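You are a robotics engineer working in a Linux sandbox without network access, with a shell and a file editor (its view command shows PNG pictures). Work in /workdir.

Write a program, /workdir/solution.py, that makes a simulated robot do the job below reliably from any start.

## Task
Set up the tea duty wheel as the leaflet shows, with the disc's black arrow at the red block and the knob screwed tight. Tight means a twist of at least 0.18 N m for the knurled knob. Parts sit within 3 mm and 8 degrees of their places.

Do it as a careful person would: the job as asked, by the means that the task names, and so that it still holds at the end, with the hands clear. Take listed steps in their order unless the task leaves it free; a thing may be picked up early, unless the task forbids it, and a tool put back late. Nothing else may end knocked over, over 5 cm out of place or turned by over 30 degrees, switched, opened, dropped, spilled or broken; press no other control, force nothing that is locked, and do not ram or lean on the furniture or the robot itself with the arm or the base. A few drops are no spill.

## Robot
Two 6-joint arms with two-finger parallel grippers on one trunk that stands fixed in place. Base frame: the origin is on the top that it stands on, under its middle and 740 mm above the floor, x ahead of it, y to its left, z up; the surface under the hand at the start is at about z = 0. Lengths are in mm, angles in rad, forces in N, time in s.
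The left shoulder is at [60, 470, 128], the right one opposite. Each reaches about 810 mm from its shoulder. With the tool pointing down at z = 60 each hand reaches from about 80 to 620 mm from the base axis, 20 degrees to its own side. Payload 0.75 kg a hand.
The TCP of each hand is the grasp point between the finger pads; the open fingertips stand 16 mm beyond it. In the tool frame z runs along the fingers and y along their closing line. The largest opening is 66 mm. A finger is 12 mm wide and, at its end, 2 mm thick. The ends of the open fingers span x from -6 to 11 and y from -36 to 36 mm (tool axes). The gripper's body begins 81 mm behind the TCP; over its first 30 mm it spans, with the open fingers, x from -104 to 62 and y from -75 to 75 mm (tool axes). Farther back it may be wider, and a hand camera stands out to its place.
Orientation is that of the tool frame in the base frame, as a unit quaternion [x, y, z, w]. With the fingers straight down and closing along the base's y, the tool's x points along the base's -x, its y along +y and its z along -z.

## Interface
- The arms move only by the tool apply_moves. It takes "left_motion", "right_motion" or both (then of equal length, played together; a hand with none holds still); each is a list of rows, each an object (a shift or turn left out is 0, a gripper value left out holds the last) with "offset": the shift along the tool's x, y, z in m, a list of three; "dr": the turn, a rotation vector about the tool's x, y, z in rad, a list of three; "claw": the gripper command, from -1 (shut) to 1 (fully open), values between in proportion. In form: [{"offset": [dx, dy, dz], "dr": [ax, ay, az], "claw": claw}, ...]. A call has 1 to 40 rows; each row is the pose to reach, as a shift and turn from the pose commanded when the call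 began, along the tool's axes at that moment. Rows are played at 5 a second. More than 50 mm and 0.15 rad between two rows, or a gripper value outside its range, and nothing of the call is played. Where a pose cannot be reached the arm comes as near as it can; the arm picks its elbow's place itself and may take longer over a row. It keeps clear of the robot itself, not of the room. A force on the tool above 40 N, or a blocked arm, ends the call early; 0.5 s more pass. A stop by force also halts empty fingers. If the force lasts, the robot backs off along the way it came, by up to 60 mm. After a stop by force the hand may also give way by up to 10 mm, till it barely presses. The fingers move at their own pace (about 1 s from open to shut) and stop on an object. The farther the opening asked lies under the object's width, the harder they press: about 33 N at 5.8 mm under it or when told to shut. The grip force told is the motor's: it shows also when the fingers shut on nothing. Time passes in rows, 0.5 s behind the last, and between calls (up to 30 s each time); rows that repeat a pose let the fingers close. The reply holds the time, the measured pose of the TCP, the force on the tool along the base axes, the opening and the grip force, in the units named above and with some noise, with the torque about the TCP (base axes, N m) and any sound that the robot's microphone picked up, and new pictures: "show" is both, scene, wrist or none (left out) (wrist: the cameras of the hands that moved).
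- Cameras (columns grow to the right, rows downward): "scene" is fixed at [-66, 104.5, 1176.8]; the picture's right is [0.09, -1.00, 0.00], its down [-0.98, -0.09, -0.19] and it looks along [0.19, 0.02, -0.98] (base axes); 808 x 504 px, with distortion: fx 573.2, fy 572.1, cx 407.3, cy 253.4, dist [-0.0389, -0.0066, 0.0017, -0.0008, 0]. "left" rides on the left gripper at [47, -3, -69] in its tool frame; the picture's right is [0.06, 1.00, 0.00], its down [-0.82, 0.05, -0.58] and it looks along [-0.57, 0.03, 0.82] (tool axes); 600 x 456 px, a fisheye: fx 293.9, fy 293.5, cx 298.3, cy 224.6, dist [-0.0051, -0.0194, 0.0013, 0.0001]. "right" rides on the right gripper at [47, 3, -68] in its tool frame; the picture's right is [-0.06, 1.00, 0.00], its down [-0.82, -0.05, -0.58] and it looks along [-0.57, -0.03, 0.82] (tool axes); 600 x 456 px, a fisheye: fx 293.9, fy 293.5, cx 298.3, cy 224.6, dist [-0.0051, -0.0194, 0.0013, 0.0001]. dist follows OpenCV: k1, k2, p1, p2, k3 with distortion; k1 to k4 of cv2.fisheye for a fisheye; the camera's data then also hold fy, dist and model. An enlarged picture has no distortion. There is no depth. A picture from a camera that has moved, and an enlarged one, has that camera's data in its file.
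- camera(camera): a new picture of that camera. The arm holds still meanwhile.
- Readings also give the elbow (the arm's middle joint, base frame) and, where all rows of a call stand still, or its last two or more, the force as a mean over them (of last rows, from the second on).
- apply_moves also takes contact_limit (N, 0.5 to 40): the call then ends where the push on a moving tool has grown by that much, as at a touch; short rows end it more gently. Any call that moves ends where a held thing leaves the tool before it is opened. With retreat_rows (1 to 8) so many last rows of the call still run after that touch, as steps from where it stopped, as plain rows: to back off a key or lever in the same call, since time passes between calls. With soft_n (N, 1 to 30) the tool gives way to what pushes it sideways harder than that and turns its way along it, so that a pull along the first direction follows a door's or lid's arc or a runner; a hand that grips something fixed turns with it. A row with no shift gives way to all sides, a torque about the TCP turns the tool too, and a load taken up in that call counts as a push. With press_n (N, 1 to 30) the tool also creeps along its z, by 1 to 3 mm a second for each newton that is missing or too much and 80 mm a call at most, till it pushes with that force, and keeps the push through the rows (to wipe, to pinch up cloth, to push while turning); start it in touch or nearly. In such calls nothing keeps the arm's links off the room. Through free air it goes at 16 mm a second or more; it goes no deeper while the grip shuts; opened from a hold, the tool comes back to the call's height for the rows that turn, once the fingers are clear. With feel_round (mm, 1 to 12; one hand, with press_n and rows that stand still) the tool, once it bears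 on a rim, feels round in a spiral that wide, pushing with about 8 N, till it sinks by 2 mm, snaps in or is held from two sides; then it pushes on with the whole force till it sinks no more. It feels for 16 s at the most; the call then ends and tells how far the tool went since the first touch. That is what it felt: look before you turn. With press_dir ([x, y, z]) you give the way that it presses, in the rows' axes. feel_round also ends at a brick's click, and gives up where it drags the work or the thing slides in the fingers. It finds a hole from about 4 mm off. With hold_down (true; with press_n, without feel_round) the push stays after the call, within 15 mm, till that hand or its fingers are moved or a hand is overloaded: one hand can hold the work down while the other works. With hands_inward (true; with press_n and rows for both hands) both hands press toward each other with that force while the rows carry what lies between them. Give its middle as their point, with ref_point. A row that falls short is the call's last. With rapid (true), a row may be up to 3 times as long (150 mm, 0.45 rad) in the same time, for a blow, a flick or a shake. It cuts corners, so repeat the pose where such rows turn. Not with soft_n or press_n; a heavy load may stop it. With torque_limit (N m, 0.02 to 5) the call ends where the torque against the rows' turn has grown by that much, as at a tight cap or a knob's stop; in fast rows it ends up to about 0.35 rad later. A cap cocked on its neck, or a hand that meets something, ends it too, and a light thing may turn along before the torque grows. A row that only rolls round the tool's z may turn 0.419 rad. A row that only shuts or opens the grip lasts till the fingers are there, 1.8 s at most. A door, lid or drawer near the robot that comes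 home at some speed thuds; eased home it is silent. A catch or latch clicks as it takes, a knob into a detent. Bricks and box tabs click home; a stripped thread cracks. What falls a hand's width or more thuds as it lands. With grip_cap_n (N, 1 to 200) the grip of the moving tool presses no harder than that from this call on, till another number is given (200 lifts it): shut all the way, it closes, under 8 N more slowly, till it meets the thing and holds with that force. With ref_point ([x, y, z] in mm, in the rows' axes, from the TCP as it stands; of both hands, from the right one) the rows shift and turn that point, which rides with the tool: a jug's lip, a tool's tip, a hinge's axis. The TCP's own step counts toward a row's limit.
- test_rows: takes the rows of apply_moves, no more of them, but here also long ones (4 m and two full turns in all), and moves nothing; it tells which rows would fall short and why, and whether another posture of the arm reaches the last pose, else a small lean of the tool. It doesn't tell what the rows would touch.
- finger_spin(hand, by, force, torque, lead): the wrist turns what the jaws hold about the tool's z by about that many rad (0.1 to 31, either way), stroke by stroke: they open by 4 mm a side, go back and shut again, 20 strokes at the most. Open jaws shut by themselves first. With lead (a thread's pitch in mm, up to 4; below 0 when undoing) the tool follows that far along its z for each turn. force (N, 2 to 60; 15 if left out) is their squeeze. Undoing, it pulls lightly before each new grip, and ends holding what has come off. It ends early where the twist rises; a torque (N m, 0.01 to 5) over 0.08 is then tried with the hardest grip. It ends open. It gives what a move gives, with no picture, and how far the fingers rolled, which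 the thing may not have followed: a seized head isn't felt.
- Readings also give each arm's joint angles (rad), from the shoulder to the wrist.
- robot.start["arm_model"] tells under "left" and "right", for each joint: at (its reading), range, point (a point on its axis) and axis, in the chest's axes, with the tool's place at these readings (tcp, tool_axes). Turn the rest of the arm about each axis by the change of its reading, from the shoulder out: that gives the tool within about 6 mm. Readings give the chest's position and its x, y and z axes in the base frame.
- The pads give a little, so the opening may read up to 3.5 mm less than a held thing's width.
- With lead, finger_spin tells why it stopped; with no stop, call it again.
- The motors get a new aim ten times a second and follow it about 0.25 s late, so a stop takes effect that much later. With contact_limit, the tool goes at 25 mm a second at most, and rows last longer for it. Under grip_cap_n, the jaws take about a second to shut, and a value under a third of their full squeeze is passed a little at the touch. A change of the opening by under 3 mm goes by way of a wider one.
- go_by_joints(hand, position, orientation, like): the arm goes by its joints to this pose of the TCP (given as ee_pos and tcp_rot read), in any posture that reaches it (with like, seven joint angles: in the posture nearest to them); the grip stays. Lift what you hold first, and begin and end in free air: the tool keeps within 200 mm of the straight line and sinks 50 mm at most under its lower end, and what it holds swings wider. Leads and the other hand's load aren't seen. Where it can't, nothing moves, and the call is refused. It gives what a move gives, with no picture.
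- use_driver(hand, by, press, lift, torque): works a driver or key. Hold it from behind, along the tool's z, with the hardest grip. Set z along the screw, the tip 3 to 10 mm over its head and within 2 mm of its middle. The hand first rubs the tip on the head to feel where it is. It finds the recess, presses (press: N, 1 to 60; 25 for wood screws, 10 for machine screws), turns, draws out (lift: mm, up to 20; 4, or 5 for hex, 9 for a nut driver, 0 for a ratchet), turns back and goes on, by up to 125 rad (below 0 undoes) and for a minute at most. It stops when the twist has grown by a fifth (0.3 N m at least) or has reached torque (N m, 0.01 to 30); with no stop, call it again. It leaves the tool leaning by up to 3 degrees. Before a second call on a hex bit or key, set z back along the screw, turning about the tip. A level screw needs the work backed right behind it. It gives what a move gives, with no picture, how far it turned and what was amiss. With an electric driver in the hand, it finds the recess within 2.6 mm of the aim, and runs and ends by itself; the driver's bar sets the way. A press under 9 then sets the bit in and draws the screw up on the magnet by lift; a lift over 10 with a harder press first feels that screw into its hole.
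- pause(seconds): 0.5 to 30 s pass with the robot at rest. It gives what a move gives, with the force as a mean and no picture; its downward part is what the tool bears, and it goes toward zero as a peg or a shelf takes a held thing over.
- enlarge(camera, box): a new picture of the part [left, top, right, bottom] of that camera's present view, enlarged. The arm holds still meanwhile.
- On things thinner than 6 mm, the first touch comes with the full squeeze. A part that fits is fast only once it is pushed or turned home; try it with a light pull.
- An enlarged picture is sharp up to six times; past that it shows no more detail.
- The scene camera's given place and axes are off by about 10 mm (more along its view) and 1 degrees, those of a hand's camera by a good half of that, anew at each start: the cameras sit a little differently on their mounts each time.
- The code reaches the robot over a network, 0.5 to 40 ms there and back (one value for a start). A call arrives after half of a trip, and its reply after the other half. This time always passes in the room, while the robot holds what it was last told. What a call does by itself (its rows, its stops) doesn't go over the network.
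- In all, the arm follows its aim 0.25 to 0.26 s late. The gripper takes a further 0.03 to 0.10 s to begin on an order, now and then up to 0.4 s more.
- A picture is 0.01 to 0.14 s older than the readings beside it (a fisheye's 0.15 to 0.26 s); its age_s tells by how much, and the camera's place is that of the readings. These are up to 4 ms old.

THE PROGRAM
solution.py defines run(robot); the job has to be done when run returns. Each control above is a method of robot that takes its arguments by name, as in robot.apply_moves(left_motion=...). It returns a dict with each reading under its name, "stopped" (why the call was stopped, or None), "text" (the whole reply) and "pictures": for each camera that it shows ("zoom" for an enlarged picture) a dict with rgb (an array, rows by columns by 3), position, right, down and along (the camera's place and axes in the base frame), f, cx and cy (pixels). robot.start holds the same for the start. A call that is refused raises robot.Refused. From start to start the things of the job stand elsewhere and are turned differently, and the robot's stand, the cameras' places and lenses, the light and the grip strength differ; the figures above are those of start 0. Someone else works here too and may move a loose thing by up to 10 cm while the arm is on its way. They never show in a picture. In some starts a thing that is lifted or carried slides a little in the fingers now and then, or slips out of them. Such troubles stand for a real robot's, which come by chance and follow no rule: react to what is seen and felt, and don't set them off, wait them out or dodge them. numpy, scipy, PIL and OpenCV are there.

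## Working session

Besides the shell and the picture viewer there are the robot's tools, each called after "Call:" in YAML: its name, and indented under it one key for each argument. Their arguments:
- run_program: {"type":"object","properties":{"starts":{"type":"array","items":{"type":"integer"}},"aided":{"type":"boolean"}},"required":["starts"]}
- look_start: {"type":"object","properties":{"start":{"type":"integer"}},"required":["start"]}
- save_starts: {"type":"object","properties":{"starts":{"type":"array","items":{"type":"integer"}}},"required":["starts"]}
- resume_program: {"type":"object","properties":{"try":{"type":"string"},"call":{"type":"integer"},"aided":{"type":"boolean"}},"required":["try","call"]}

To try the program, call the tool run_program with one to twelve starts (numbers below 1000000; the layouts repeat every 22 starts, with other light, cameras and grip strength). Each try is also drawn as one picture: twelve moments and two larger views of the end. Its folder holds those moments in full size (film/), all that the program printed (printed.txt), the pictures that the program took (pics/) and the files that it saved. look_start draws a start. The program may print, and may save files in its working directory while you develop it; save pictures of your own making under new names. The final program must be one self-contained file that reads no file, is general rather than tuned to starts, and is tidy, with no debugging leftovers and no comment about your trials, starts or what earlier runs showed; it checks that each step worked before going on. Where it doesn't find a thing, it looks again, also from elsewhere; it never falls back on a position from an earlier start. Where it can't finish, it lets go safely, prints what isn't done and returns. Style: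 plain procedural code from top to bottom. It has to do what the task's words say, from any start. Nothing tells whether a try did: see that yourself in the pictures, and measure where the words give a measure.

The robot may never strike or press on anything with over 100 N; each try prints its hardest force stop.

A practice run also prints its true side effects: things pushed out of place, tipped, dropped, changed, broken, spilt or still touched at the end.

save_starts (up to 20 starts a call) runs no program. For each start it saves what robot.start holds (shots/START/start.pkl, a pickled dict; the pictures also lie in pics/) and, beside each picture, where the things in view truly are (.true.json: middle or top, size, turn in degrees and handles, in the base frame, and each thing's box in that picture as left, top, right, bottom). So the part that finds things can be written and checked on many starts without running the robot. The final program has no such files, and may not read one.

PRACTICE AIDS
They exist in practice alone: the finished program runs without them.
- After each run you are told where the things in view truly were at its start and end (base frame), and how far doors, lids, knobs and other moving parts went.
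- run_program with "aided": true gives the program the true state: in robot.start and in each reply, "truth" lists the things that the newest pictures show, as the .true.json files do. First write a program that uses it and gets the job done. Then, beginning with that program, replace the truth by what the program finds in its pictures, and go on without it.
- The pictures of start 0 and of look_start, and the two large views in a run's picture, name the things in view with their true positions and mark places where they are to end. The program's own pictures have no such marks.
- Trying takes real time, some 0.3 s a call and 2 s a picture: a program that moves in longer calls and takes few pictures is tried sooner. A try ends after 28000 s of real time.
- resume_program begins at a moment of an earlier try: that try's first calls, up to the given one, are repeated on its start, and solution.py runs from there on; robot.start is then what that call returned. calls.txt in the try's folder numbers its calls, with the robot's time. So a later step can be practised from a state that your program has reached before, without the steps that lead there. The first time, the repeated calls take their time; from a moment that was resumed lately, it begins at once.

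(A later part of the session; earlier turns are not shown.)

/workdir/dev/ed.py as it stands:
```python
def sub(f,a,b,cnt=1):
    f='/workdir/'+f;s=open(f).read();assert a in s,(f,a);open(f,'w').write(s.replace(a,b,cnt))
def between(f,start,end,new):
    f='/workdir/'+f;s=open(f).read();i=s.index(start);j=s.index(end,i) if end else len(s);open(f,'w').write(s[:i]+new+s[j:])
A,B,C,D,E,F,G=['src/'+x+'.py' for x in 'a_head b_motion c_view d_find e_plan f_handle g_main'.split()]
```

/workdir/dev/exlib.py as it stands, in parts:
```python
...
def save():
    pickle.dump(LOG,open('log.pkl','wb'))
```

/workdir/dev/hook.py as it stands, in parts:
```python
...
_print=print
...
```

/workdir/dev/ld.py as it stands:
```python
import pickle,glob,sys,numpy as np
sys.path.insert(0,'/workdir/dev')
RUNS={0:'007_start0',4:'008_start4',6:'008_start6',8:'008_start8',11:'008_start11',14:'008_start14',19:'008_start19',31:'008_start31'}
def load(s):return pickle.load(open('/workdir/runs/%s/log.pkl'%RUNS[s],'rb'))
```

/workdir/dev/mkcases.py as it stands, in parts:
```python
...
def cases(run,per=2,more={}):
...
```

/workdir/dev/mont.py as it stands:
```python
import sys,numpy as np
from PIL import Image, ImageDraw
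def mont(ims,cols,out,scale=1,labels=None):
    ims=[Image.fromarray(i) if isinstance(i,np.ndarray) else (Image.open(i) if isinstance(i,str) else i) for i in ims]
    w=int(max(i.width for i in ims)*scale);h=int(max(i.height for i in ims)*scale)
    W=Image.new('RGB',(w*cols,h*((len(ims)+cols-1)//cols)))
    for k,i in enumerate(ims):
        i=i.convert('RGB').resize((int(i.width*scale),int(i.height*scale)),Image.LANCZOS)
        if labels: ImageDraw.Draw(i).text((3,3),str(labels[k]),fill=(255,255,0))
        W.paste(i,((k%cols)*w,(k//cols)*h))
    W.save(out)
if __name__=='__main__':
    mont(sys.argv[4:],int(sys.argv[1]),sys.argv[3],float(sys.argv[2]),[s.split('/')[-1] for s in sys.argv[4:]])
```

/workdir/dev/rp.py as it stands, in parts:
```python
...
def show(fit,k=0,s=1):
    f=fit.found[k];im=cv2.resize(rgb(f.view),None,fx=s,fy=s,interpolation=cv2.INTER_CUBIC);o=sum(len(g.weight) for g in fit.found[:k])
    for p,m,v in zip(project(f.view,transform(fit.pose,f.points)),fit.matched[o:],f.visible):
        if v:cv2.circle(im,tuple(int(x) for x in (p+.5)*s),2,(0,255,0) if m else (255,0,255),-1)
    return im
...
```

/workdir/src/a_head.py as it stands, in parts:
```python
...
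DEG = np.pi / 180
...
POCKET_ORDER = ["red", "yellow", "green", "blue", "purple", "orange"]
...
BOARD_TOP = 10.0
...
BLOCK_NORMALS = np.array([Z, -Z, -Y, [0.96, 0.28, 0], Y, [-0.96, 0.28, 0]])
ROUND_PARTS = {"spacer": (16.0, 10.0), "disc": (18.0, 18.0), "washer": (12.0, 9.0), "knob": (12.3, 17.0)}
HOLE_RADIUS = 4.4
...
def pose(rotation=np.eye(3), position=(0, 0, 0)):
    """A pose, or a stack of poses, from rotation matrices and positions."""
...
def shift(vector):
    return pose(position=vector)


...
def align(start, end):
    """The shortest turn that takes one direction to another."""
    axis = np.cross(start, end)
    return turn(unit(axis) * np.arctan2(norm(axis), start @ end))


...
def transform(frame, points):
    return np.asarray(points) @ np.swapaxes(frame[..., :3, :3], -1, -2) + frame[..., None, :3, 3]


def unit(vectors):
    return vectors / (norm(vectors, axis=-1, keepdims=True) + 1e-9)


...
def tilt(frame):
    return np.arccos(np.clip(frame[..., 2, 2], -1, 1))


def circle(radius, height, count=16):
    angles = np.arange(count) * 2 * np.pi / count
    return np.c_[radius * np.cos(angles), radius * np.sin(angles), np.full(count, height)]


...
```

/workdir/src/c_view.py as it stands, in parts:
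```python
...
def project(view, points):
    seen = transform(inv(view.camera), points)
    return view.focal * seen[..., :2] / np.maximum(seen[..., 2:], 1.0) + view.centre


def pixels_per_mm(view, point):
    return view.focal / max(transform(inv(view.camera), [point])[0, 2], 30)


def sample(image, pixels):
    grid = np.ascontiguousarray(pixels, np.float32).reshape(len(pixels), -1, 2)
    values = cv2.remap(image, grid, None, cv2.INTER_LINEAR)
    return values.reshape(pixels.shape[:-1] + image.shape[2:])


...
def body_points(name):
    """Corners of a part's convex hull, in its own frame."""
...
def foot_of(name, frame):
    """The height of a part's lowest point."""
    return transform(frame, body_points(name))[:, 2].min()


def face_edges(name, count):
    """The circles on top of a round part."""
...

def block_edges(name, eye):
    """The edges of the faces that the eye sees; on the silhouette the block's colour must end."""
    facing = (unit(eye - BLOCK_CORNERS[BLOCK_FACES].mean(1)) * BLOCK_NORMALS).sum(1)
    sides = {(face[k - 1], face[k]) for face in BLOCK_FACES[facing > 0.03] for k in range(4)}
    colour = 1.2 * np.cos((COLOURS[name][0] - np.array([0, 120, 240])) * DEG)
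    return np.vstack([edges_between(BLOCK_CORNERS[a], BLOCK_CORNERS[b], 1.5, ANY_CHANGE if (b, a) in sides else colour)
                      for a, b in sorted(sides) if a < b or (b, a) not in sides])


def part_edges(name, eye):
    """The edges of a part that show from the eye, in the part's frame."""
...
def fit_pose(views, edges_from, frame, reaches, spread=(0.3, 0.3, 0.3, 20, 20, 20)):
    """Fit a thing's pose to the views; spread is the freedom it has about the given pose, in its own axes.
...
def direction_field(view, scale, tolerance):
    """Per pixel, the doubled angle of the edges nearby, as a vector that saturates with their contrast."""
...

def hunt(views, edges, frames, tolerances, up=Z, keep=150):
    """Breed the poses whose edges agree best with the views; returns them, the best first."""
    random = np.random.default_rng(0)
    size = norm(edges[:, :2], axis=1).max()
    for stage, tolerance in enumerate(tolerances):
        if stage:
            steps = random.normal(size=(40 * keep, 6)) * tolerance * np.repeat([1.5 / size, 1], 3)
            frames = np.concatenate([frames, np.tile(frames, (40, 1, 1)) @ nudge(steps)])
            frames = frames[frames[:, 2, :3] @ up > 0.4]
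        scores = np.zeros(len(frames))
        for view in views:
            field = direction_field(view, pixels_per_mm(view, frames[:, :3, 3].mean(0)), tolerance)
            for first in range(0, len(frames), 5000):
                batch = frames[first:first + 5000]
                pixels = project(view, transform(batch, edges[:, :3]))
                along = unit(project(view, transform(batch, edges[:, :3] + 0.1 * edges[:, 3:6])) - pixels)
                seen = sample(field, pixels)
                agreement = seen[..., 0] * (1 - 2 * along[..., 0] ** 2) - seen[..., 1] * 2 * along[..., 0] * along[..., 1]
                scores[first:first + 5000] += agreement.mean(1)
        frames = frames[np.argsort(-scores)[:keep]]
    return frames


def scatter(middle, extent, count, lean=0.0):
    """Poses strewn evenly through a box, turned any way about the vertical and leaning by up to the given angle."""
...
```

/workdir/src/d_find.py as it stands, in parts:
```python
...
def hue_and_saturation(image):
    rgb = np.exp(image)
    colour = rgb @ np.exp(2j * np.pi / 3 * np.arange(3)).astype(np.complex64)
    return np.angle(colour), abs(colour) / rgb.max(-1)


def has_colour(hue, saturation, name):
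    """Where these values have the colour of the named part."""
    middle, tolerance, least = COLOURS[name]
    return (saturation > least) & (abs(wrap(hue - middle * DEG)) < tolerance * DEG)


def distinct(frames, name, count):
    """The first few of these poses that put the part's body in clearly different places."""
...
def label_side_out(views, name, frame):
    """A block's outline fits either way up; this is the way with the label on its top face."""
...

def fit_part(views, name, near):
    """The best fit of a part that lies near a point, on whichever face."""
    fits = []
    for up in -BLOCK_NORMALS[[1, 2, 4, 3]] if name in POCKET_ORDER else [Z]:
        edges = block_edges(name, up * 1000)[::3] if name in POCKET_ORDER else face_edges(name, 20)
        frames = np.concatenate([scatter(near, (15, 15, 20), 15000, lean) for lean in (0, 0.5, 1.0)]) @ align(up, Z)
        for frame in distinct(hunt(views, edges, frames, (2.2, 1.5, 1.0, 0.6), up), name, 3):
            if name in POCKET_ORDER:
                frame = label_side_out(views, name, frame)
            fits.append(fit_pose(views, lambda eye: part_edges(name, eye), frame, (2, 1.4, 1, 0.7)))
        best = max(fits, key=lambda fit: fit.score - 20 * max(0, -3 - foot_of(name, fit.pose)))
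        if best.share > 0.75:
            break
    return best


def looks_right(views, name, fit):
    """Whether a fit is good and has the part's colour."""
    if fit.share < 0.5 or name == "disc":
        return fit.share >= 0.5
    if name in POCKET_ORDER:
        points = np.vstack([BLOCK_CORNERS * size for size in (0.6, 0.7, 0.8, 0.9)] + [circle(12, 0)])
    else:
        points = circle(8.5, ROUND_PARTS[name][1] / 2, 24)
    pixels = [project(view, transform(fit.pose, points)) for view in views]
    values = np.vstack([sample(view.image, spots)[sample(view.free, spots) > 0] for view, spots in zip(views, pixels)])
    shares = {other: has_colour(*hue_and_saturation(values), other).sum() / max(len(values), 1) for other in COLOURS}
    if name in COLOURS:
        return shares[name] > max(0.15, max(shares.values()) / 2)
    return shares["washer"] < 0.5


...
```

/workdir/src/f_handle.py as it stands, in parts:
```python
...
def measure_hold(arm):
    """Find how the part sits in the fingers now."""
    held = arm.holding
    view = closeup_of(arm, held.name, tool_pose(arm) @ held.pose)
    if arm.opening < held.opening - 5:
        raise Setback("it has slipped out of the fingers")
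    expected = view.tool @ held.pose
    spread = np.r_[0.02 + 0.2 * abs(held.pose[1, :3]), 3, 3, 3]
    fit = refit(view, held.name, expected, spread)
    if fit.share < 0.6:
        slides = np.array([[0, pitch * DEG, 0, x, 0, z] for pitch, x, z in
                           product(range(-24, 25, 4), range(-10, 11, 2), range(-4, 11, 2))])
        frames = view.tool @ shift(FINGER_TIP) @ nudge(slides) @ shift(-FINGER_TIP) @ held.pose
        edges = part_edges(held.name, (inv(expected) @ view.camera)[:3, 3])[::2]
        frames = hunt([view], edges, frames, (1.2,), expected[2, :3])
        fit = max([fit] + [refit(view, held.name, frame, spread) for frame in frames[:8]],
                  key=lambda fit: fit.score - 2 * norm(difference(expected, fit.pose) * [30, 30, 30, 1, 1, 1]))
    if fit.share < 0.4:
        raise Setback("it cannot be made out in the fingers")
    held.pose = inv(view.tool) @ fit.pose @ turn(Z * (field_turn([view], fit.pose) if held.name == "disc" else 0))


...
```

```bash
cd /workdir; cat > /tmp/e1.py <<'E'
from ed import *
sub(C,'def hunt(views, edges, frames, tolerances, up=Z, keep=150):','def hunt(views, edges, frames, tolerances, likelihood=lambda frames: 1, keep=150):')
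sub(C,'''            frames = frames[frames[:, 2, :3] @ up > 0.4]
''','')
sub(C,'frames = frames[np.argsort(-scores)[:keep]]','frames = frames[np.argsort(-scores * likelihood(frames))[:keep]]')
sub(C,'''    return transform(frame, body_points(name))[:, 2].min()''','''    return (frame[..., 2, :3] @ body_points(name).T).min(-1) + frame[..., 2, 3]''')
sub(F,"(1.2,), expected[2, :3])","(1.2,))")
between(D,'def fit_part(','def looks_right','''def middle_of_colour(views, name, near):
    """The point near a place round which the views show most of a part's colour."""
    points, cover = scatter(near, (20, 20, 20), 8000)[:, :3, 3], 1
    for view in views:
        patch = np.float32(has_colour(*hue_and_saturation(view.image), name))
        cover = cover * sample(cv2.GaussianBlur(patch, (0, 0), 10 * pixels_per_mm(view, near)), project(view, points))
    return points[np.argsort(-cover)[:40]].mean(0)


def first_guesses(views, name, near, up):
    """Poses of a part near a point with this side up or leaning; the likely ones are strewn more densely."""
    anywhere = np.concatenate([scatter(near, (15, 15, 20), 8000, lean) for lean in (0, 0.5, 1.0)]) @ align(up, Z)
    if name in POCKET_ORDER:
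        likely = anywhere.copy()
        likely[:, :3, 3] = middle_of_colour(views, name, near) + (anywhere[:, :3, 3] - near) * [0.3, 0.3, 0.4]
        return np.concatenate([anywhere, likely])
    standing = [shift(np.outer(level - foot_of(name, anywhere), Z)) @ anywhere for level in (0, BOARD_TOP)]
    return np.concatenate([anywhere] + standing)


def plausible(views, name, up, frames):
    """How well each pose suits a part that is above the table and shows this side to the views."""
    facing = np.min([(unit(view.camera[:3, 3] - frames[:, :3, 3]) * (frames[:, :3, :3] @ up)).sum(1) for view in views], 0)
    return np.clip(facing / 0.4, 0, 1) * (foot_of(name, frames) > -3) * (frames[:, 2, :3] @ up > 0.4)


def fit_part(views, name, near):
    """The best fit of a part that lies near a point, on whichever face."""
    fits = []
    for up in -BLOCK_NORMALS[[1, 2, 4, 3]] if name in POCKET_ORDER else [Z]:
        edges = block_edges(name, up * 1000)[::3] if name in POCKET_ORDER else face_edges(name, 20)
        frames = hunt(views, edges, first_guesses(views, name, near, up), (2.2, 1.5, 1.0, 0.6),
                      lambda frames: plausible(views, name, up, frames))
        for frame in distinct(frames, name, 3):
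            if name in POCKET_ORDER:
                frame = label_side_out(views, name, frame)
            fits.append(fit_pose(views, lambda eye: part_edges(name, eye), frame, (2, 1.4, 1, 0.7)))
        best = max(fits, key=lambda fit: fit.score)
        if best.share > 0.75:
            break
    return best


''')
E
./py /tmp/e1.py; cat > dev/tcases.py <<'E'
exec(open('/workdir/dev/rp.py').read())
_F[0]=None
def unpack(d):
    d=dict(d);d['image']=np.float32(d['image']*d['sc']+d['lo']);d['free']=np.unpackbits(d['free'])[:d['image'][...,0].size].reshape(d['image'].shape[:2]);return SimpleNamespace(**d)
CASES=pickle.load(open('/tmp/cases.pkl','rb'))
if __name__=='__main__':
  rnd=np.random.default_rng(1)
  for c in CASES[int(sys.argv[1])::2]:
    if len(sys.argv)>2 and c['name'] not in sys.argv[2:]:continue
    V=[unpack(v) for v in c['views']];out=[];t=time.process_time()
    for k in range(2):
        near=c['near']+(rnd.uniform(-6,6,3) if k else 0)
        f=fit_part(V,c['name'],near);out.append(f)
    d=norm(out[0].pose[:3,3]-out[1].pose[:3,3]);do=norm(out[0].pose[:3,3]-c['old'])
    if d>1 or do>1 or min(f.share for f in out)<.7:_print(c['id'],c['name'],'old',c['share'],c['old'],'|',*[f'{f.share:.2f} {f.pose[:3,3]} t{tilt(f.pose)/DEG:.0f}' for f in out],f'{(time.process_time()-t)/2:.1f}s')
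E
(./py dev/tcases.py 0 > /tmp/o0 & ./py dev/tcases.py 1 > /tmp/o1; wait); sort /tmp/o0 /tmp/o1
```

```text
44:1051 blue old 0.7 [ 43.5  149.61  14.4 ] | 0.74 [ 42.19 149.95  14.93] t91 0.70 [ 43.5  149.62  14.44] t89 10.6s
44:504 blue old 0.67 [ 76.86 220.64  12.7 ] | 0.80 [ 75.74 214.05  14.71] t92 0.78 [ 75.75 213.99  14.9 ] t92 4.4s
44:524 blue old 0.4 [ 81.55 220.69  20.04] | 0.72 [ 75.6  214.55  17.13] t90 0.72 [ 74.43 214.49  15.11] t90 10.0s
44:666 blue old 0.28 [ 84.01 221.25  -4.95] | 0.27 [ 83.19 202.52   8.72] t14 0.25 [ 82.71 218.17   9.44] t166 9.8s
44:733 blue old 0.72 [ 41.61 148.77  14.18] | 0.72 [ 42.9  148.57  14.15] t89 0.73 [ 42.88 148.58  14.24] t89 10.1s
44:890 blue old 0.71 [ 42.76 151.63  15.8 ] | 0.70 [ 41.43 151.28  15.41] t90 0.71 [ 41.47 151.81  15.81] t90 9.3s
47:403 orange old 0.37 [-180.88 -229.12    4.89] | 0.36 [-180.87 -229.15    4.97] t149 0.42 [-176.81 -208.77    5.26] t169 9.9s
48:668 spacer old 0.42 [ 246.58 -281.47   23.5 ] | 0.43 [ 245.47 -281.75   23.29] t25 0.42 [ 246.62 -281.52   23.57] t27 2.2s
48:732 spacer old 0.44 [ 245.28 -281.1    24.11] | 0.42 [ 248.73 -279.15   24.1 ] t38 0.41 [ 248.63 -279.29   24.19] t39 2.2s
50:359 red old 0.69 [233.42 183.23  23.21] | 0.69 [233.42 183.23  23.2 ] t1 0.69 [233.42 183.23  23.2 ] t1 10.6s
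50:577 knob old 0.54 [  86.81 -288.64   -0.89] | 0.85 [  89.21 -289.25   11.82] t44 0.83 [  89.22 -289.26   11.85] t44 2.4s
50:603 knob old 0.56 [  89.31 -288.47    1.29] | 0.71 [  87.3  -292.14   15.57] t47 0.73 [  87.34 -288.65   10.59] t69 2.7s
50:621 knob old 0.68 [  91.26 -305.28   15.22] | 0.91 [  89.17 -289.42   11.95] t44 0.93 [  89.13 -289.41   11.8 ] t44 2.6s
50:639 knob old 0.55 [  88.08 -290.21   -0.49] | 0.73 [  88.06 -291.49    7.73] t47 0.72 [  88.65 -293.05    8.26] t60 2.4s
50:656 knob old 0.6 [  90.07 -283.55   -8.69] | 0.84 [  89.05 -289.85   12.13] t46 0.89 [  89.06 -289.83   12.03] t46 2.6s
50:726 knob old 0.52 [  89.67 -289.45    5.93] | 0.75 [  90.18 -292.75    8.61] t58 0.69 [  90.06 -292.69    8.14] t58 2.5s
50:746 knob old 0.58 [  86.94 -289.37   -2.07] | 0.92 [  88.92 -289.56   11.58] t44 0.91 [  88.94 -289.56   11.63] t45 2.3s
50:766 knob old 0.52 [  88.22 -294.77    1.37] | 0.61 [  87.7  -287.58    9.03] t30 0.97 [  88.99 -289.5    11.8 ] t46 2.2s
50:785 knob old 0.7 [  97.2  -310.04   -1.69] | 0.92 [  89.29 -289.39   11.92] t43 0.91 [  89.31 -289.43   12.26] t44 2.2s
50:854 knob old 0.56 [  86.07 -288.68    0.39] | 0.86 [  89.15 -289.4    11.85] t45 0.89 [  89.14 -289.35   11.66] t44 2.4s
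50:877 knob old 0.59 [  91.99 -277.44   19.27] | 0.97 [  89.07 -289.79   12.22] t46 0.97 [  89.06 -289.79   12.24] t46 2.6s
50:895 knob old 0.55 [  87.26 -294.3    -2.97] | 0.73 [  88.1  -288.8    13.77] t55 0.72 [  88.5  -288.89   14.69] t50 2.7s
51:284 green old 0.74 [291.1  110.97  21.4 ] | 0.75 [291.23 110.89  21.11] t0 0.70 [290.62 111.54  22.1 ] t3 5.8s
51:436 orange old 0.68 [189.69 400.65  21.76] | 0.72 [189.65 400.66  21.76] t13 0.69 [189.7  400.63  21.76] t13 10.4s
51:680 purple old 0.55 [318.43 363.37  23.95] | 0.56 [318.16 363.41  23.76] t0 0.61 [318.63 363.35  24.06] t3 10.3s
```

```bash
cd /workdir; cat > /tmp/t2.py <<'E'
__name__='x'
exec(open('dev/tcases.py').read())
ims=[]
def crop(f,k,r=30):
    im=show(f,k,2);v=f.found[k].view;c=project(v,[f.pose[:3,3]])[0]*2;h=int(r*2*f.found[k].scale)
    return cv2.resize(cv2.getRectSubPix(im,(2*h,2*h),tuple(map(float,c))),(400,400),interpolation=cv2.INTER_AREA)
for c in CASES:
    if c['id'] in('50:603','50:639','50:726','50:895','51:680','50:359'):
        V=[unpack(v) for v in c['views']];f=fit_part(V,c['name'],c['near']);r=24 if c['name']=='knob' else 36
        ims+=[crop(f,0,r),crop(f,1,r)]
Image.fromarray(np.vstack([np.hstack(ims[k:k+4]) for k in (0,4,8)])).save('/tmp/m.png')
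E
./py /tmp/t2.py
```

```text
(no output)
```

View /tmp/m.png

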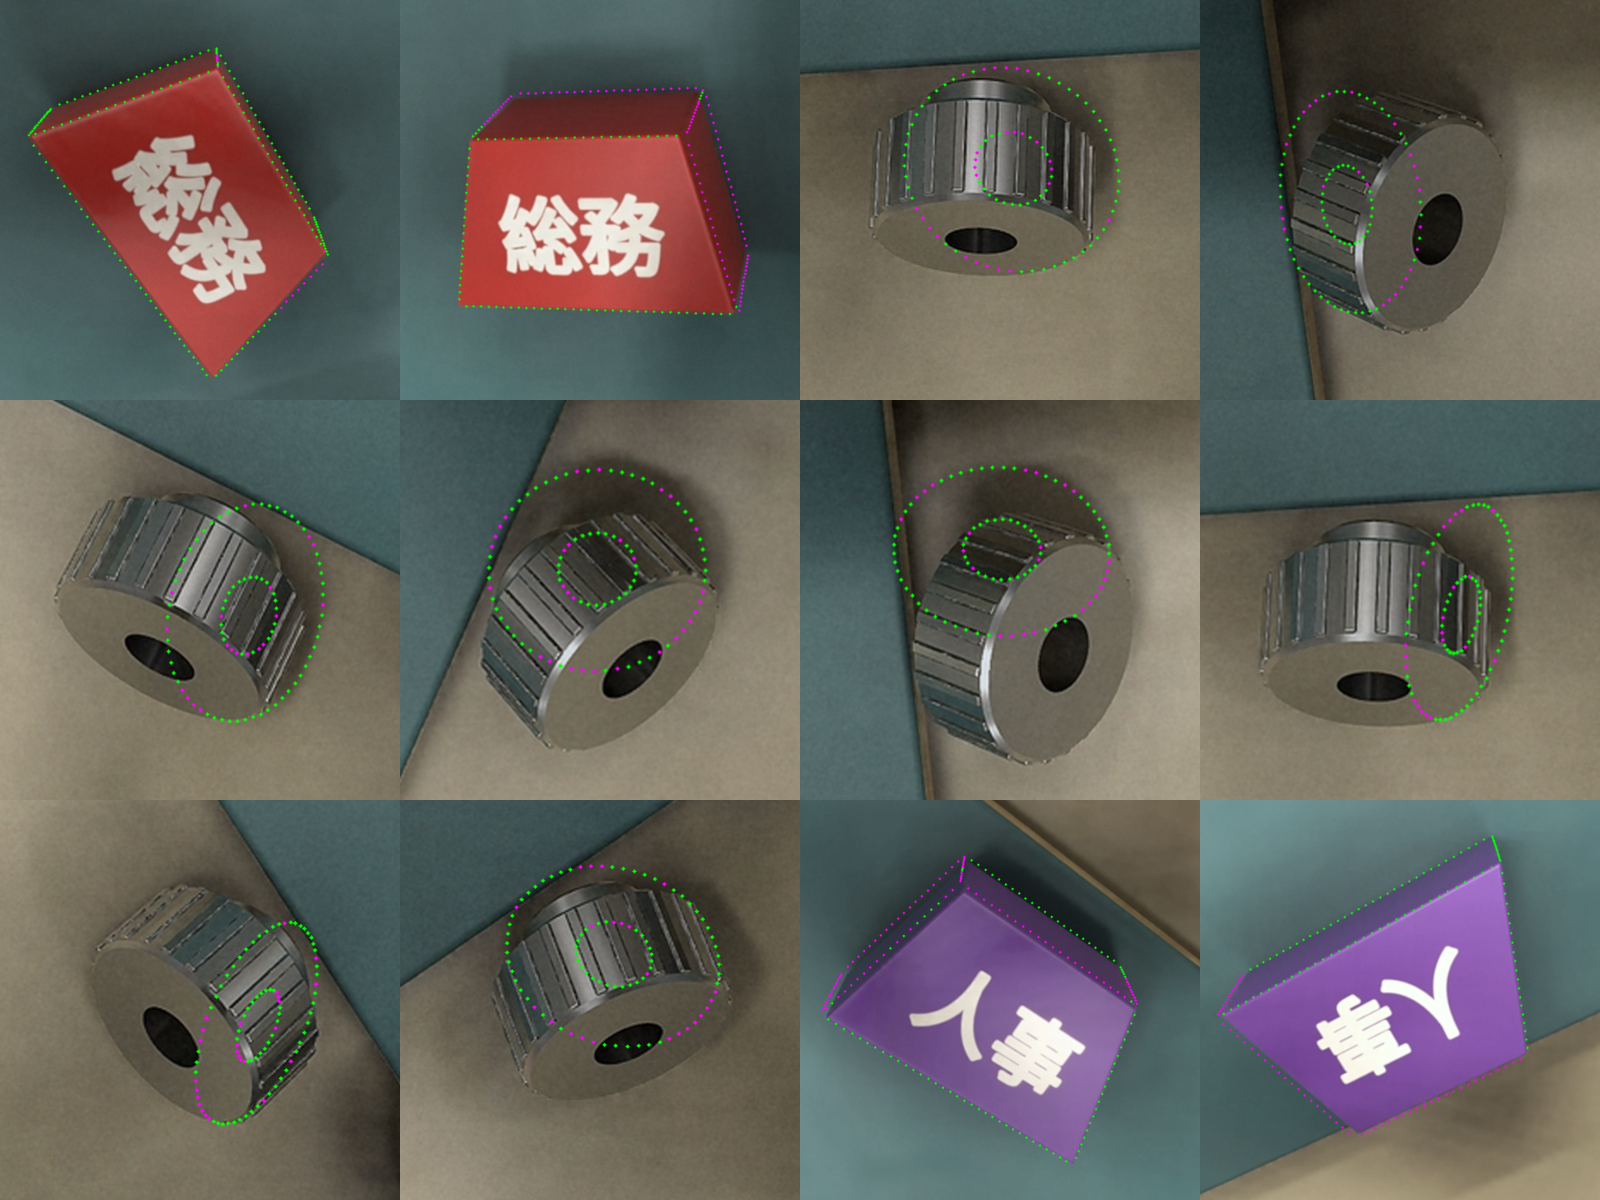

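```bash
cd /workdir; cat > /tmp/e1.py <<'E'
from ed import *
sub(C,'''    """Breed the poses whose edges agree best with the views; returns them, the best first."""
    random = np.random.default_rng(0)
    size = norm(edges[:, :2], axis=1).max()
''','''    """Breed the poses whose edges agree best with the views; returns them, the best first.

    Rows of edges without a direction are points where the picture should be plain.
    """
    random = np.random.default_rng(0)
    size, plain = norm(edges[:, :2], axis=1).max(), ~edges[:, 3:6].any(1)
''')
sub(C,'''                scores[first:first + 5000] += agreement.mean(1)''','''                agreement[:, plain] = -norm(seen[:, plain], axis=2)
                scores[first:first + 5000] += agreement.mean(1)''')
sub(D,'''        edges = block_edges(name, up * 1000)[::3] if name in POCKET_ORDER else face_edges(name, 20)
''','''        if name in POCKET_ORDER:
            edges = block_edges(name, up * 1000)[::3]
        else:
            edges = np.vstack([face_edges(name, 20), np.pad(face_points(name, 10), [(0, 0), (0, 6)])])
''')
sub(C,'''def block_edges(''','''def face_points(name, count):
    """Points on top of a round part, halfway between its hole and its rim."""
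    radius, height = ROUND_PARTS[name]
    return circle((radius + HOLE_RADIUS) / 2, height / 2, count)


def block_edges(''')
sub(D,"points = circle(8.5, ROUND_PARTS[name][1] / 2, 24)","points = face_points(name, 24)")
E
./py /tmp/e1.py; (./py dev/tcases.py 0 knob spacer disc > /tmp/o0 & ./py dev/tcases.py 1 knob spacer disc > /tmp/o1; wait); sort /tmp/o0 /tmp/o1
```

```text
48:668 spacer old 0.42 [ 246.58 -281.47   23.5 ] | 0.42 [ 244.8  -281.44   23.92] t27 0.42 [ 245.   -281.85   23.59] t28 3.1s
48:732 spacer old 0.44 [ 245.28 -281.1    24.11] | 0.44 [ 248.7  -279.21   23.98] t38 0.43 [ 243.9  -279.99   23.2 ] t25 3.3s
50:577 knob old 0.54 [  86.81 -288.64   -0.89] | 0.82 [  89.23 -289.24   11.84] t44 0.84 [  89.22 -289.26   11.87] t44 3.4s
50:603 knob old 0.56 [  89.31 -288.47    1.29] | 0.94 [  89.08 -289.68   11.5 ] t46 0.93 [  89.08 -289.68   11.51] t46 3.7s
50:621 knob old 0.68 [  91.26 -305.28   15.22] | 0.90 [  89.19 -289.41   11.94] t44 0.91 [  89.18 -289.45   11.98] t44 3.7s
50:639 knob old 0.55 [  88.08 -290.21   -0.49] | 0.73 [  88.67 -292.02    6.42] t48 0.69 [  89.28 -292.29    7.7 ] t52 3.5s
50:656 knob old 0.6 [  90.07 -283.55   -8.69] | 0.89 [  89.04 -289.85   11.99] t45 0.88 [  89.05 -289.81   11.99] t45 3.5s
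50:726 knob old 0.52 [  89.67 -289.45    5.93] | 0.96 [  89.02 -289.59   11.61] t46 0.96 [  89.03 -289.58   11.62] t46 3.2s
50:746 knob old 0.58 [  86.94 -289.37   -2.07] | 0.92 [  88.94 -289.55   11.58] t44 0.91 [  88.96 -289.57   11.69] t45 3.1s
50:766 knob old 0.52 [  88.22 -294.77    1.37] | 0.97 [  88.99 -289.5    11.8 ] t46 0.97 [  88.99 -289.5    11.79] t46 3.1s
50:785 knob old 0.7 [  97.2  -310.04   -1.69] | 0.91 [  89.27 -289.42   11.97] t43 0.91 [  89.25 -289.43   11.94] t43 3.2s
50:854 knob old 0.56 [  86.07 -288.68    0.39] | 0.87 [  89.14 -289.37   11.8 ] t44 0.83 [  89.14 -289.42   12.1 ] t45 3.3s
50:877 knob old 0.59 [  91.99 -277.44   19.27] | 0.97 [  89.07 -289.8    12.23] t46 0.97 [  89.07 -289.81   12.24] t46 3.2s
50:895 knob old 0.55 [  87.26 -294.3    -2.97] | 0.66 [  87.05 -290.64    9.74] t43 0.67 [  87.19 -292.27    9.17] t45 3.2s
```

```bash
cd /workdir; cat > /tmp/e1.py <<'E'
from ed import *
between(D,'def plausible(','def fit_part','''def hole_depth(views, frames):
    """How much darker than its face the knob's hole looks, at each of these poses."""
    top = ROUND_PARTS["knob"][1] / 2
    steps = [sample(view.image, project(view, transform(frames, np.vstack([circle(7, top, 6), circle(2, top, 6)])))).mean(-1)
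             for view in views]
    return np.mean([step[:, :6] - step[:, 6:] for step in steps], (0, 2))


def plausible(views, name, up, frames):
    """How well each pose suits a part that is above the table and shows this side to the views."""
    facing = np.min([(unit(view.camera[:3, 3] - frames[:, :3, 3]) * (frames[:, :3, :3] @ up)).sum(1) for view in views], 0)
    weight = np.clip(facing / 0.3, 0, 1) * (foot_of(name, frames) > -3) * (frames[:, 2, :3] @ up > 0.4)
    return weight * (np.clip(hole_depth(views, frames), 0.2, 0.8) if name == "knob" else 1)


''')
sub(C,'''def hunt(views, edges, frames, tolerances, likelihood=lambda frames: 1, keep=150):''','''def hunt(views, edges, frames, tolerances, likelihood=lambda frames: np.ones(len(frames)), keep=150):''')
between(C,'''        scores = np.zeros(len(frames))
''','''    return frames


def scatter''','''        fields = [direction_field(view, pixels_per_mm(view, frames[:, :3, 3].mean(0)), tolerance) for view in views]
        scores = [sum(agreement(view, field, edges, batch) for view, field in zip(views, fields)) * likelihood(batch)
                  for batch in np.array_split(frames, len(frames) // 5000 + 1)]
        frames = frames[np.argsort(-np.concatenate(scores))[:keep]]
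''')
between(C,'''def hunt(views''','''    for stage, tolerance in enumerate''','''def agreement(view, field, edges, frames):
    """How well the edges follow the picture's at each pose; rows without a direction are points that should be plain."""
    pixels = project(view, transform(frames, edges[:, :3]))
    along = unit(project(view, transform(frames, edges[:, :3] + 0.1 * edges[:, 3:6])) - pixels)
    seen = sample(field, pixels)
    following = seen[..., 0] * (1 - 2 * along[..., 0] ** 2) - seen[..., 1] * 2 * along[..., 0] * along[..., 1]
    plain = ~edges[:, 3:6].any(1)
    following[:, plain] = -norm(seen[:, plain], axis=2)
    return following.mean(1)


def hunt(views, edges, frames, tolerances, likelihood=lambda frames: 1, keep=150):
    """Breed the poses whose edges agree best with the views; returns them, the best first."""
    random = np.random.default_rng(0)
    size = norm(edges[:, :2], axis=1).max()
''')
E
./py /tmp/e1.py; (./py dev/tcases.py 0 knob spacer > /tmp/o0 & ./py dev/tcases.py 1 knob spacer > /tmp/o1; wait); sort /tmp/o0 /tmp/o1; ls runs/008_start14 runs/008_start14/pics | head -12; cat dev/off.py | head -60
```

```text
48:668 spacer old 0.42 [ 246.58 -281.47   23.5 ] | 0.42 [ 244.8  -281.44   23.92] t27 0.42 [ 246.46 -281.54   23.55] t28 2.3s
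48:732 spacer old 0.44 [ 245.28 -281.1    24.11] | 0.44 [ 248.7  -279.21   23.98] t38 0.42 [ 245.13 -281.06   23.78] t25 2.0s
50:577 knob old 0.54 [  86.81 -288.64   -0.89] | 0.85 [  89.22 -289.26   11.82] t44 0.83 [  89.22 -289.26   11.85] t44 3.3s
50:603 knob old 0.56 [  89.31 -288.47    1.29] | 0.93 [  89.08 -289.67   11.5 ] t46 0.94 [  89.09 -289.66   11.48] t46 3.5s
50:621 knob old 0.68 [  91.26 -305.28   15.22] | 0.91 [  89.15 -289.4    11.8 ] t44 0.93 [  89.19 -289.43   12.08] t45 3.5s
50:639 knob old 0.55 [  88.08 -290.21   -0.49] | 0.76 [  87.82 -292.18    5.42] t47 0.88 [  88.99 -289.95   11.54] t45 3.4s
50:656 knob old 0.6 [  90.07 -283.55   -8.69] | 0.86 [  89.07 -289.83   12.16] t46 0.90 [  89.05 -289.83   11.97] t45 3.1s
50:726 knob old 0.52 [  89.67 -289.45    5.93] | 0.96 [  89.02 -289.58   11.61] t46 0.96 [  89.02 -289.59   11.61] t46 3.3s
50:746 knob old 0.58 [  86.94 -289.37   -2.07] | 0.92 [  88.93 -289.57   11.65] t44 0.89 [  88.94 -289.57   11.71] t45 3.5s
50:766 knob old 0.52 [  88.22 -294.77    1.37] | 0.97 [  88.99 -289.49   11.8 ] t46 0.97 [  88.98 -289.5    11.79] t46 3.1s
50:785 knob old 0.7 [  97.2  -310.04   -1.69] | 0.91 [  89.26 -289.41   11.9 ] t43 0.90 [  89.31 -289.38   11.95] t43 3.3s
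50:854 knob old 0.56 [  86.07 -288.68    0.39] | 0.88 [  89.14 -289.38   11.68] t44 0.86 [  89.15 -289.46   12.35] t46 3.0s
50:877 knob old 0.59 [  91.99 -277.44   19.27] | 0.98 [  89.08 -289.79   12.26] t46 0.97 [  89.06 -289.78   12.24] t46 3.3s
50:895 knob old 0.55 [  87.26 -294.3    -2.97] | 0.87 [  89.61 -289.94   12.63] t46 0.90 [  89.62 -289.92   12.63] t46 3.2s
runs/008_start14:
calls.txt
film
film.png
log.pkl
pics
printed.txt
solution.py

runs/008_start14/pics:
000_left.json
000_left.png
import sys,os,time,pickle,numpy as np,cv2
sys.path.insert(0,'/workdir/dev');sys.path.insert(0,'/workdir')
from ld import *;from mont import mont
import glob
exec(''.join(open(f).read() for f in sorted(glob.glob('/workdir/src/*.py'))))
def arms(L):
    r=SimpleNamespace(start=L[0]['start']);w=SimpleNamespace(placed=[],places={},taker={});A={h:make_arm(r,h,w) for h in('left','right')};w.arms=list(A.values());return A
def truth(L):
    m={'wheel':'base','black':'spacer','duty':'disc','pink':'washer','knurled':'knob','teal':'board'}
    return {m.get(t['name'].split()[0],t['name'].split()[0]):t for t in L[0]['start']['truth']}
def vw(arm,e):
    arm.opening=e['width'];return make_view(arm,e['pic'])
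def rgb(view,mask=True):
    im=np.clip(np.exp(view.image)-8,0,255)
    if mask:im=np.where(view.free[...,None]>0,im,im*.6+[0,0,90])
    return np.ascontiguousarray(im.astype(np.uint8))
def show(fit,k=0,s=1):
    f=fit.found[k];im=cv2.resize(rgb(f.view),None,fx=s,fy=s,interpolation=cv2.INTER_CUBIC);o=sum(len(g.weight) for g in fit.found[:k])
    for p,m,v in zip(project(f.view,transform(fit.pose,f.points)),fit.matched[o:],f.visible):
        if v:cv2.circle(im,tuple(int(x) for x in (p+.5)*s),2,(0,255,0) if m else (255,0,255),-1)
    return im
```

```bash
cd /workdir; cat > dev/x_post.py <<'E'
BLOCK_STEPS=[]
E
./mk dev/x_post.py
```

```text
(no output)
```

Call:
run_program:
  starts: [72,69,75,67]

```text
start 72: the program ran to its end; ended at 947 s after 634 calls; force stops 0; side effects: none; picture: runs/019_start72/film.png
truly, at the start (base frame, mm): wheel base middle [215.0, 20.0, 43.0], turned -90.0 degrees; red name block middle [230.0, 185.0, 23.0], turned -82.0 degrees; yellow name block middle [171.0, 249.0, 23.0], turned 178.0 degrees; green name block middle [324.0, 249.0, 23.0], turned 127.0 degrees; blue name block middle [108.0, 177.0, 23.0], turned 115.0 degrees; purple name block middle [311.0, 368.0, 23.0], turned 78.0 degrees; orange name block middle [123.0, 346.0, 23.0], turned 114.0 degrees; black spacer middle [104.0, -339.0, 15.0], turned 172.0 degrees; duty disc middle [252.0, -264.0, 19.0], turned -95.0 degrees; pink washer middle [38.0, -176.0, 5.0], turned -37.0 degrees; knurled knob middle [88.0, -289.0, 11.0], turned -32.0 degrees; teal work board middle [270.0, 20.0, 5.0], turned -90.0 degrees; tea duty wheel leaflet middle [543.0, 420.0, 133.0], turned -90.0 degrees
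truly, at the end (base frame, mm): wheel base middle [215.0, 18.0, 43.0], turned -97.0 degrees; red name block middle [230.0, 185.0, 23.0], turned -82.0 degrees; yellow name block middle [171.0, 249.0, 23.0], turned 178.0 degrees; green name block middle [324.0, 249.0, 23.0], turned 126.0 degrees; blue name block middle [108.0, 177.0, 23.0], turned 115.0 degrees; purple name block middle [311.0, 368.0, 23.0], turned 78.0 degrees; orange name block middle [123.0, 346.0, 23.0], turned 114.0 degrees; black spacer middle [215.0, 18.0, 31.0], turned 169.0 degrees; duty disc middle [215.0, 18.0, 45.0], turned -98.0 degrees; pink washer middle [215.0, 19.0, 58.0], turned -57.0 degrees; knurled knob middle [215.0, 18.0, 71.0], turned 0.0 degrees; tea duty wheel leaflet middle [543.0, 420.0, 133.0], turned -90.0 degrees
knob: the right arm stopped: out of reach
knob: the arrow cannot be made out
The wheel is set up.
calls 634 wall 1069 cpu 142

start 69: the program ran to its end; ended at 943 s after 896 calls; force stops 0; side effects: none; picture: runs/019_start69/film.png
truly, at the start (base frame, mm): wheel base middle [202.0, 27.0, 43.0], turned 97.0 degrees; red name block middle [230.0, 185.0, 23.0], turned -82.0 degrees; yellow name block middle [174.0, 275.0, 23.0], turned -136.0 degrees; green name block middle [284.0, 212.0, 23.0], turned 76.0 degrees; blue name block middle [150.0, 185.0, 23.0], turned -95.0 degrees; purple name block middle [313.0, 301.0, 23.0], turned -131.0 degrees; orange name block middle [177.0, 385.0, 23.0], turned 113.0 degrees; black spacer middle [-15.0, -148.0, 5.0], turned 154.0 degrees; duty disc middle [254.0, -184.0, 19.0], turned 66.0 degrees; pink washer middle [18.0, -75.0, 5.0], turned -124.0 degrees; knurled knob middle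 [185.0, -309.0, 19.0], turned -103.0 degrees; teal work board middle [270.0, 20.0, 5.0], turned -90.0 degrees; tea duty wheel leaflet middle [543.0, 420.0, 133.0], turned -90.0 degrees
truly, at the end (base frame, mm): wheel base middle [203.0, 24.0, 43.0], turned 95.0 degrees; red name block middle [230.0, 185.0, 23.0], turned -82.0 degrees; yellow name block middle [174.0, 275.0, 23.0], turned -136.0 degrees; green name block middle [284.0, 212.0, 23.0], turned 76.0 degrees; blue name block middle [150.0, 185.0, 23.0], turned -95.0 degrees; purple name block middle [313.0, 301.0, 23.0], turned -132.0 degrees; orange name block middle [177.0, 385.0, 23.0], turned 113.0 degrees; duty disc middle [203.0, 24.0, 45.0], turned -87.0 degrees; pink washer middle [204.0, 24.0, 58.0], turned -72.0 degrees; knurled knob middle [203.0, 24.0, 71.0], turned -130.0 degrees; tea duty wheel leaflet middle [543.0, 420.0, 133.0], turned -90.0 degrees
The wheel is set up.
calls 896 wall 1198 cpu 190

start 75: the program ran to its end; ended at 1072 s after 956 calls; force stops 0; side effects: none; picture: runs/019_start75/film.png
truly, at the start (base frame, mm): wheel base middle [190.0, -18.0, 43.0], turned -90.0 degrees; red name block middle [176.0, 132.0, 23.0], turned 79.0 degrees; yellow name block middle [137.0, 209.0, 23.0], turned 169.0 degrees; green name block middle [275.0, 194.0, 23.0], turned -32.0 degrees; blue name block middle [125.0, 147.0, 23.0], turned -95.0 degrees; purple name block middle [240.0, 317.0, 23.0], turned -61.0 degrees; orange name block middle [106.0, 345.0, 23.0], turned 148.0 degrees; black spacer middle [-33.0, 166.0, 5.0], turned -12.0 degrees; duty disc middle [243.0, -292.0, 19.0], turned 90.0 degrees; pink washer middle [100.0, -313.0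, 15.0], turned -66.0 degrees; knurled knob middle [116.0, -358.0, 19.0], turned 159.0 degrees; teal work board middle [245.0, -18.0, 5.0], turned -90.0 degrees; tea duty wheel leaflet middle [543.0, 420.0, 133.0], turned -90.0 degrees
truly, at the end (base frame, mm): wheel base middle [188.0, -18.0, 43.0], turned -90.0 degrees; red name block middle [176.0, 132.0, 23.0], turned 79.0 degrees; yellow name block middle [137.0, 209.0, 23.0], turned 169.0 degrees; green name block middle [275.0, 194.0, 23.0], turned -32.0 degrees; blue name block middle [125.0, 147.0, 23.0], turned -95.0 degrees; purple name block middle [240.0, 317.0, 23.0], turned -61.0 degrees; orange name block middle [106.0, 346.0, 23.0], turned 148.0 degrees; duty disc middle [187.0, -19.0, 45.0], turned -91.0 degrees; pink washer middle [188.0, -19.0, 58.0], turned -101.0 degrees; knurled knob middle [188.0, -18.0, 71.0], turned 169.0 degrees; tea duty wheel leaflet middle [543.0, 420.0, 133.0], turned -90.0 degrees
knob: the right arm stopped: out of reach
The wheel is set up.
calls 956 wall 1341 cpu 223

start 67: the program ran to its end; ended at 795 s after 545 calls; force stops 0; side effects: none; picture: runs/019_start67/film.png
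truly, at the start (base frame, mm): wheel base middle [190.0, 24.0, 43.0], turned -178.0 degrees; red name block middle [261.0, 233.0, 23.0], turned 153.0 degrees; yellow name block middle [152.0, 282.0, 23.0], turned 153.0 degrees; green name block middle [318.0, 307.0, 23.0], turned 58.0 degrees; blue name block middle [170.0, 182.0, 23.0], turned 17.0 degrees; purple name block middle [302.0, 380.0, 23.0], turned 142.0 degrees; orange name block middle [217.0, 396.0, 21.0], turned -155.0 degrees; black spacer middle [38.0, -143.0, 5.0], turned -175.0 degrees; duty disc middle [235.0, -195.0, 19.0], turned 25.0 degrees; pink washer middle [109.0, -248.0, 15.0], turned 65.0 degrees; knurled knob middle [215.0, -300.0, 19.0], turned -80.0 degrees; tea duty wheel leaflet middle [546.0, 410.0, 133.0], turned -90.0 degrees; teal work board middle [270.0, 20.0, 5.0], turned -90.0 degrees
truly, at the end (base frame, mm): wheel base middle [192.0, 22.0, 43.0], turned 180.0 degrees; red name block middle [261.0, 233.0, 23.0], turned 153.0 degrees; yellow name block middle [152.0, 282.0, 23.0], turned 153.0 degrees; green name block middle [318.0, 307.0, 23.0], turned 58.0 degrees; blue name block middle [170.0, 182.0, 23.0], turned 17.0 degrees; purple name block middle [302.0, 380.0, 23.0], turned 142.0 degrees; orange name block middle [217.0, 396.0, 21.0], turned -155.0 degrees; black spacer middle [192.0, 22.0, 31.0], turned 131.0 degrees; duty disc middle [192.0, 21.0, 45.0], turned -121.0 degrees; pink washer middle [192.0, 22.0, 58.0], turned 36.0 degrees; knurled knob middle [192.0, 22.0, 71.0], turned -79.0 degrees; tea duty wheel leaflet middle [546.0, 410.0, 133.0], turned -90.0 degrees
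The wheel is set up.
calls 545 wall 928 cpu 119
```

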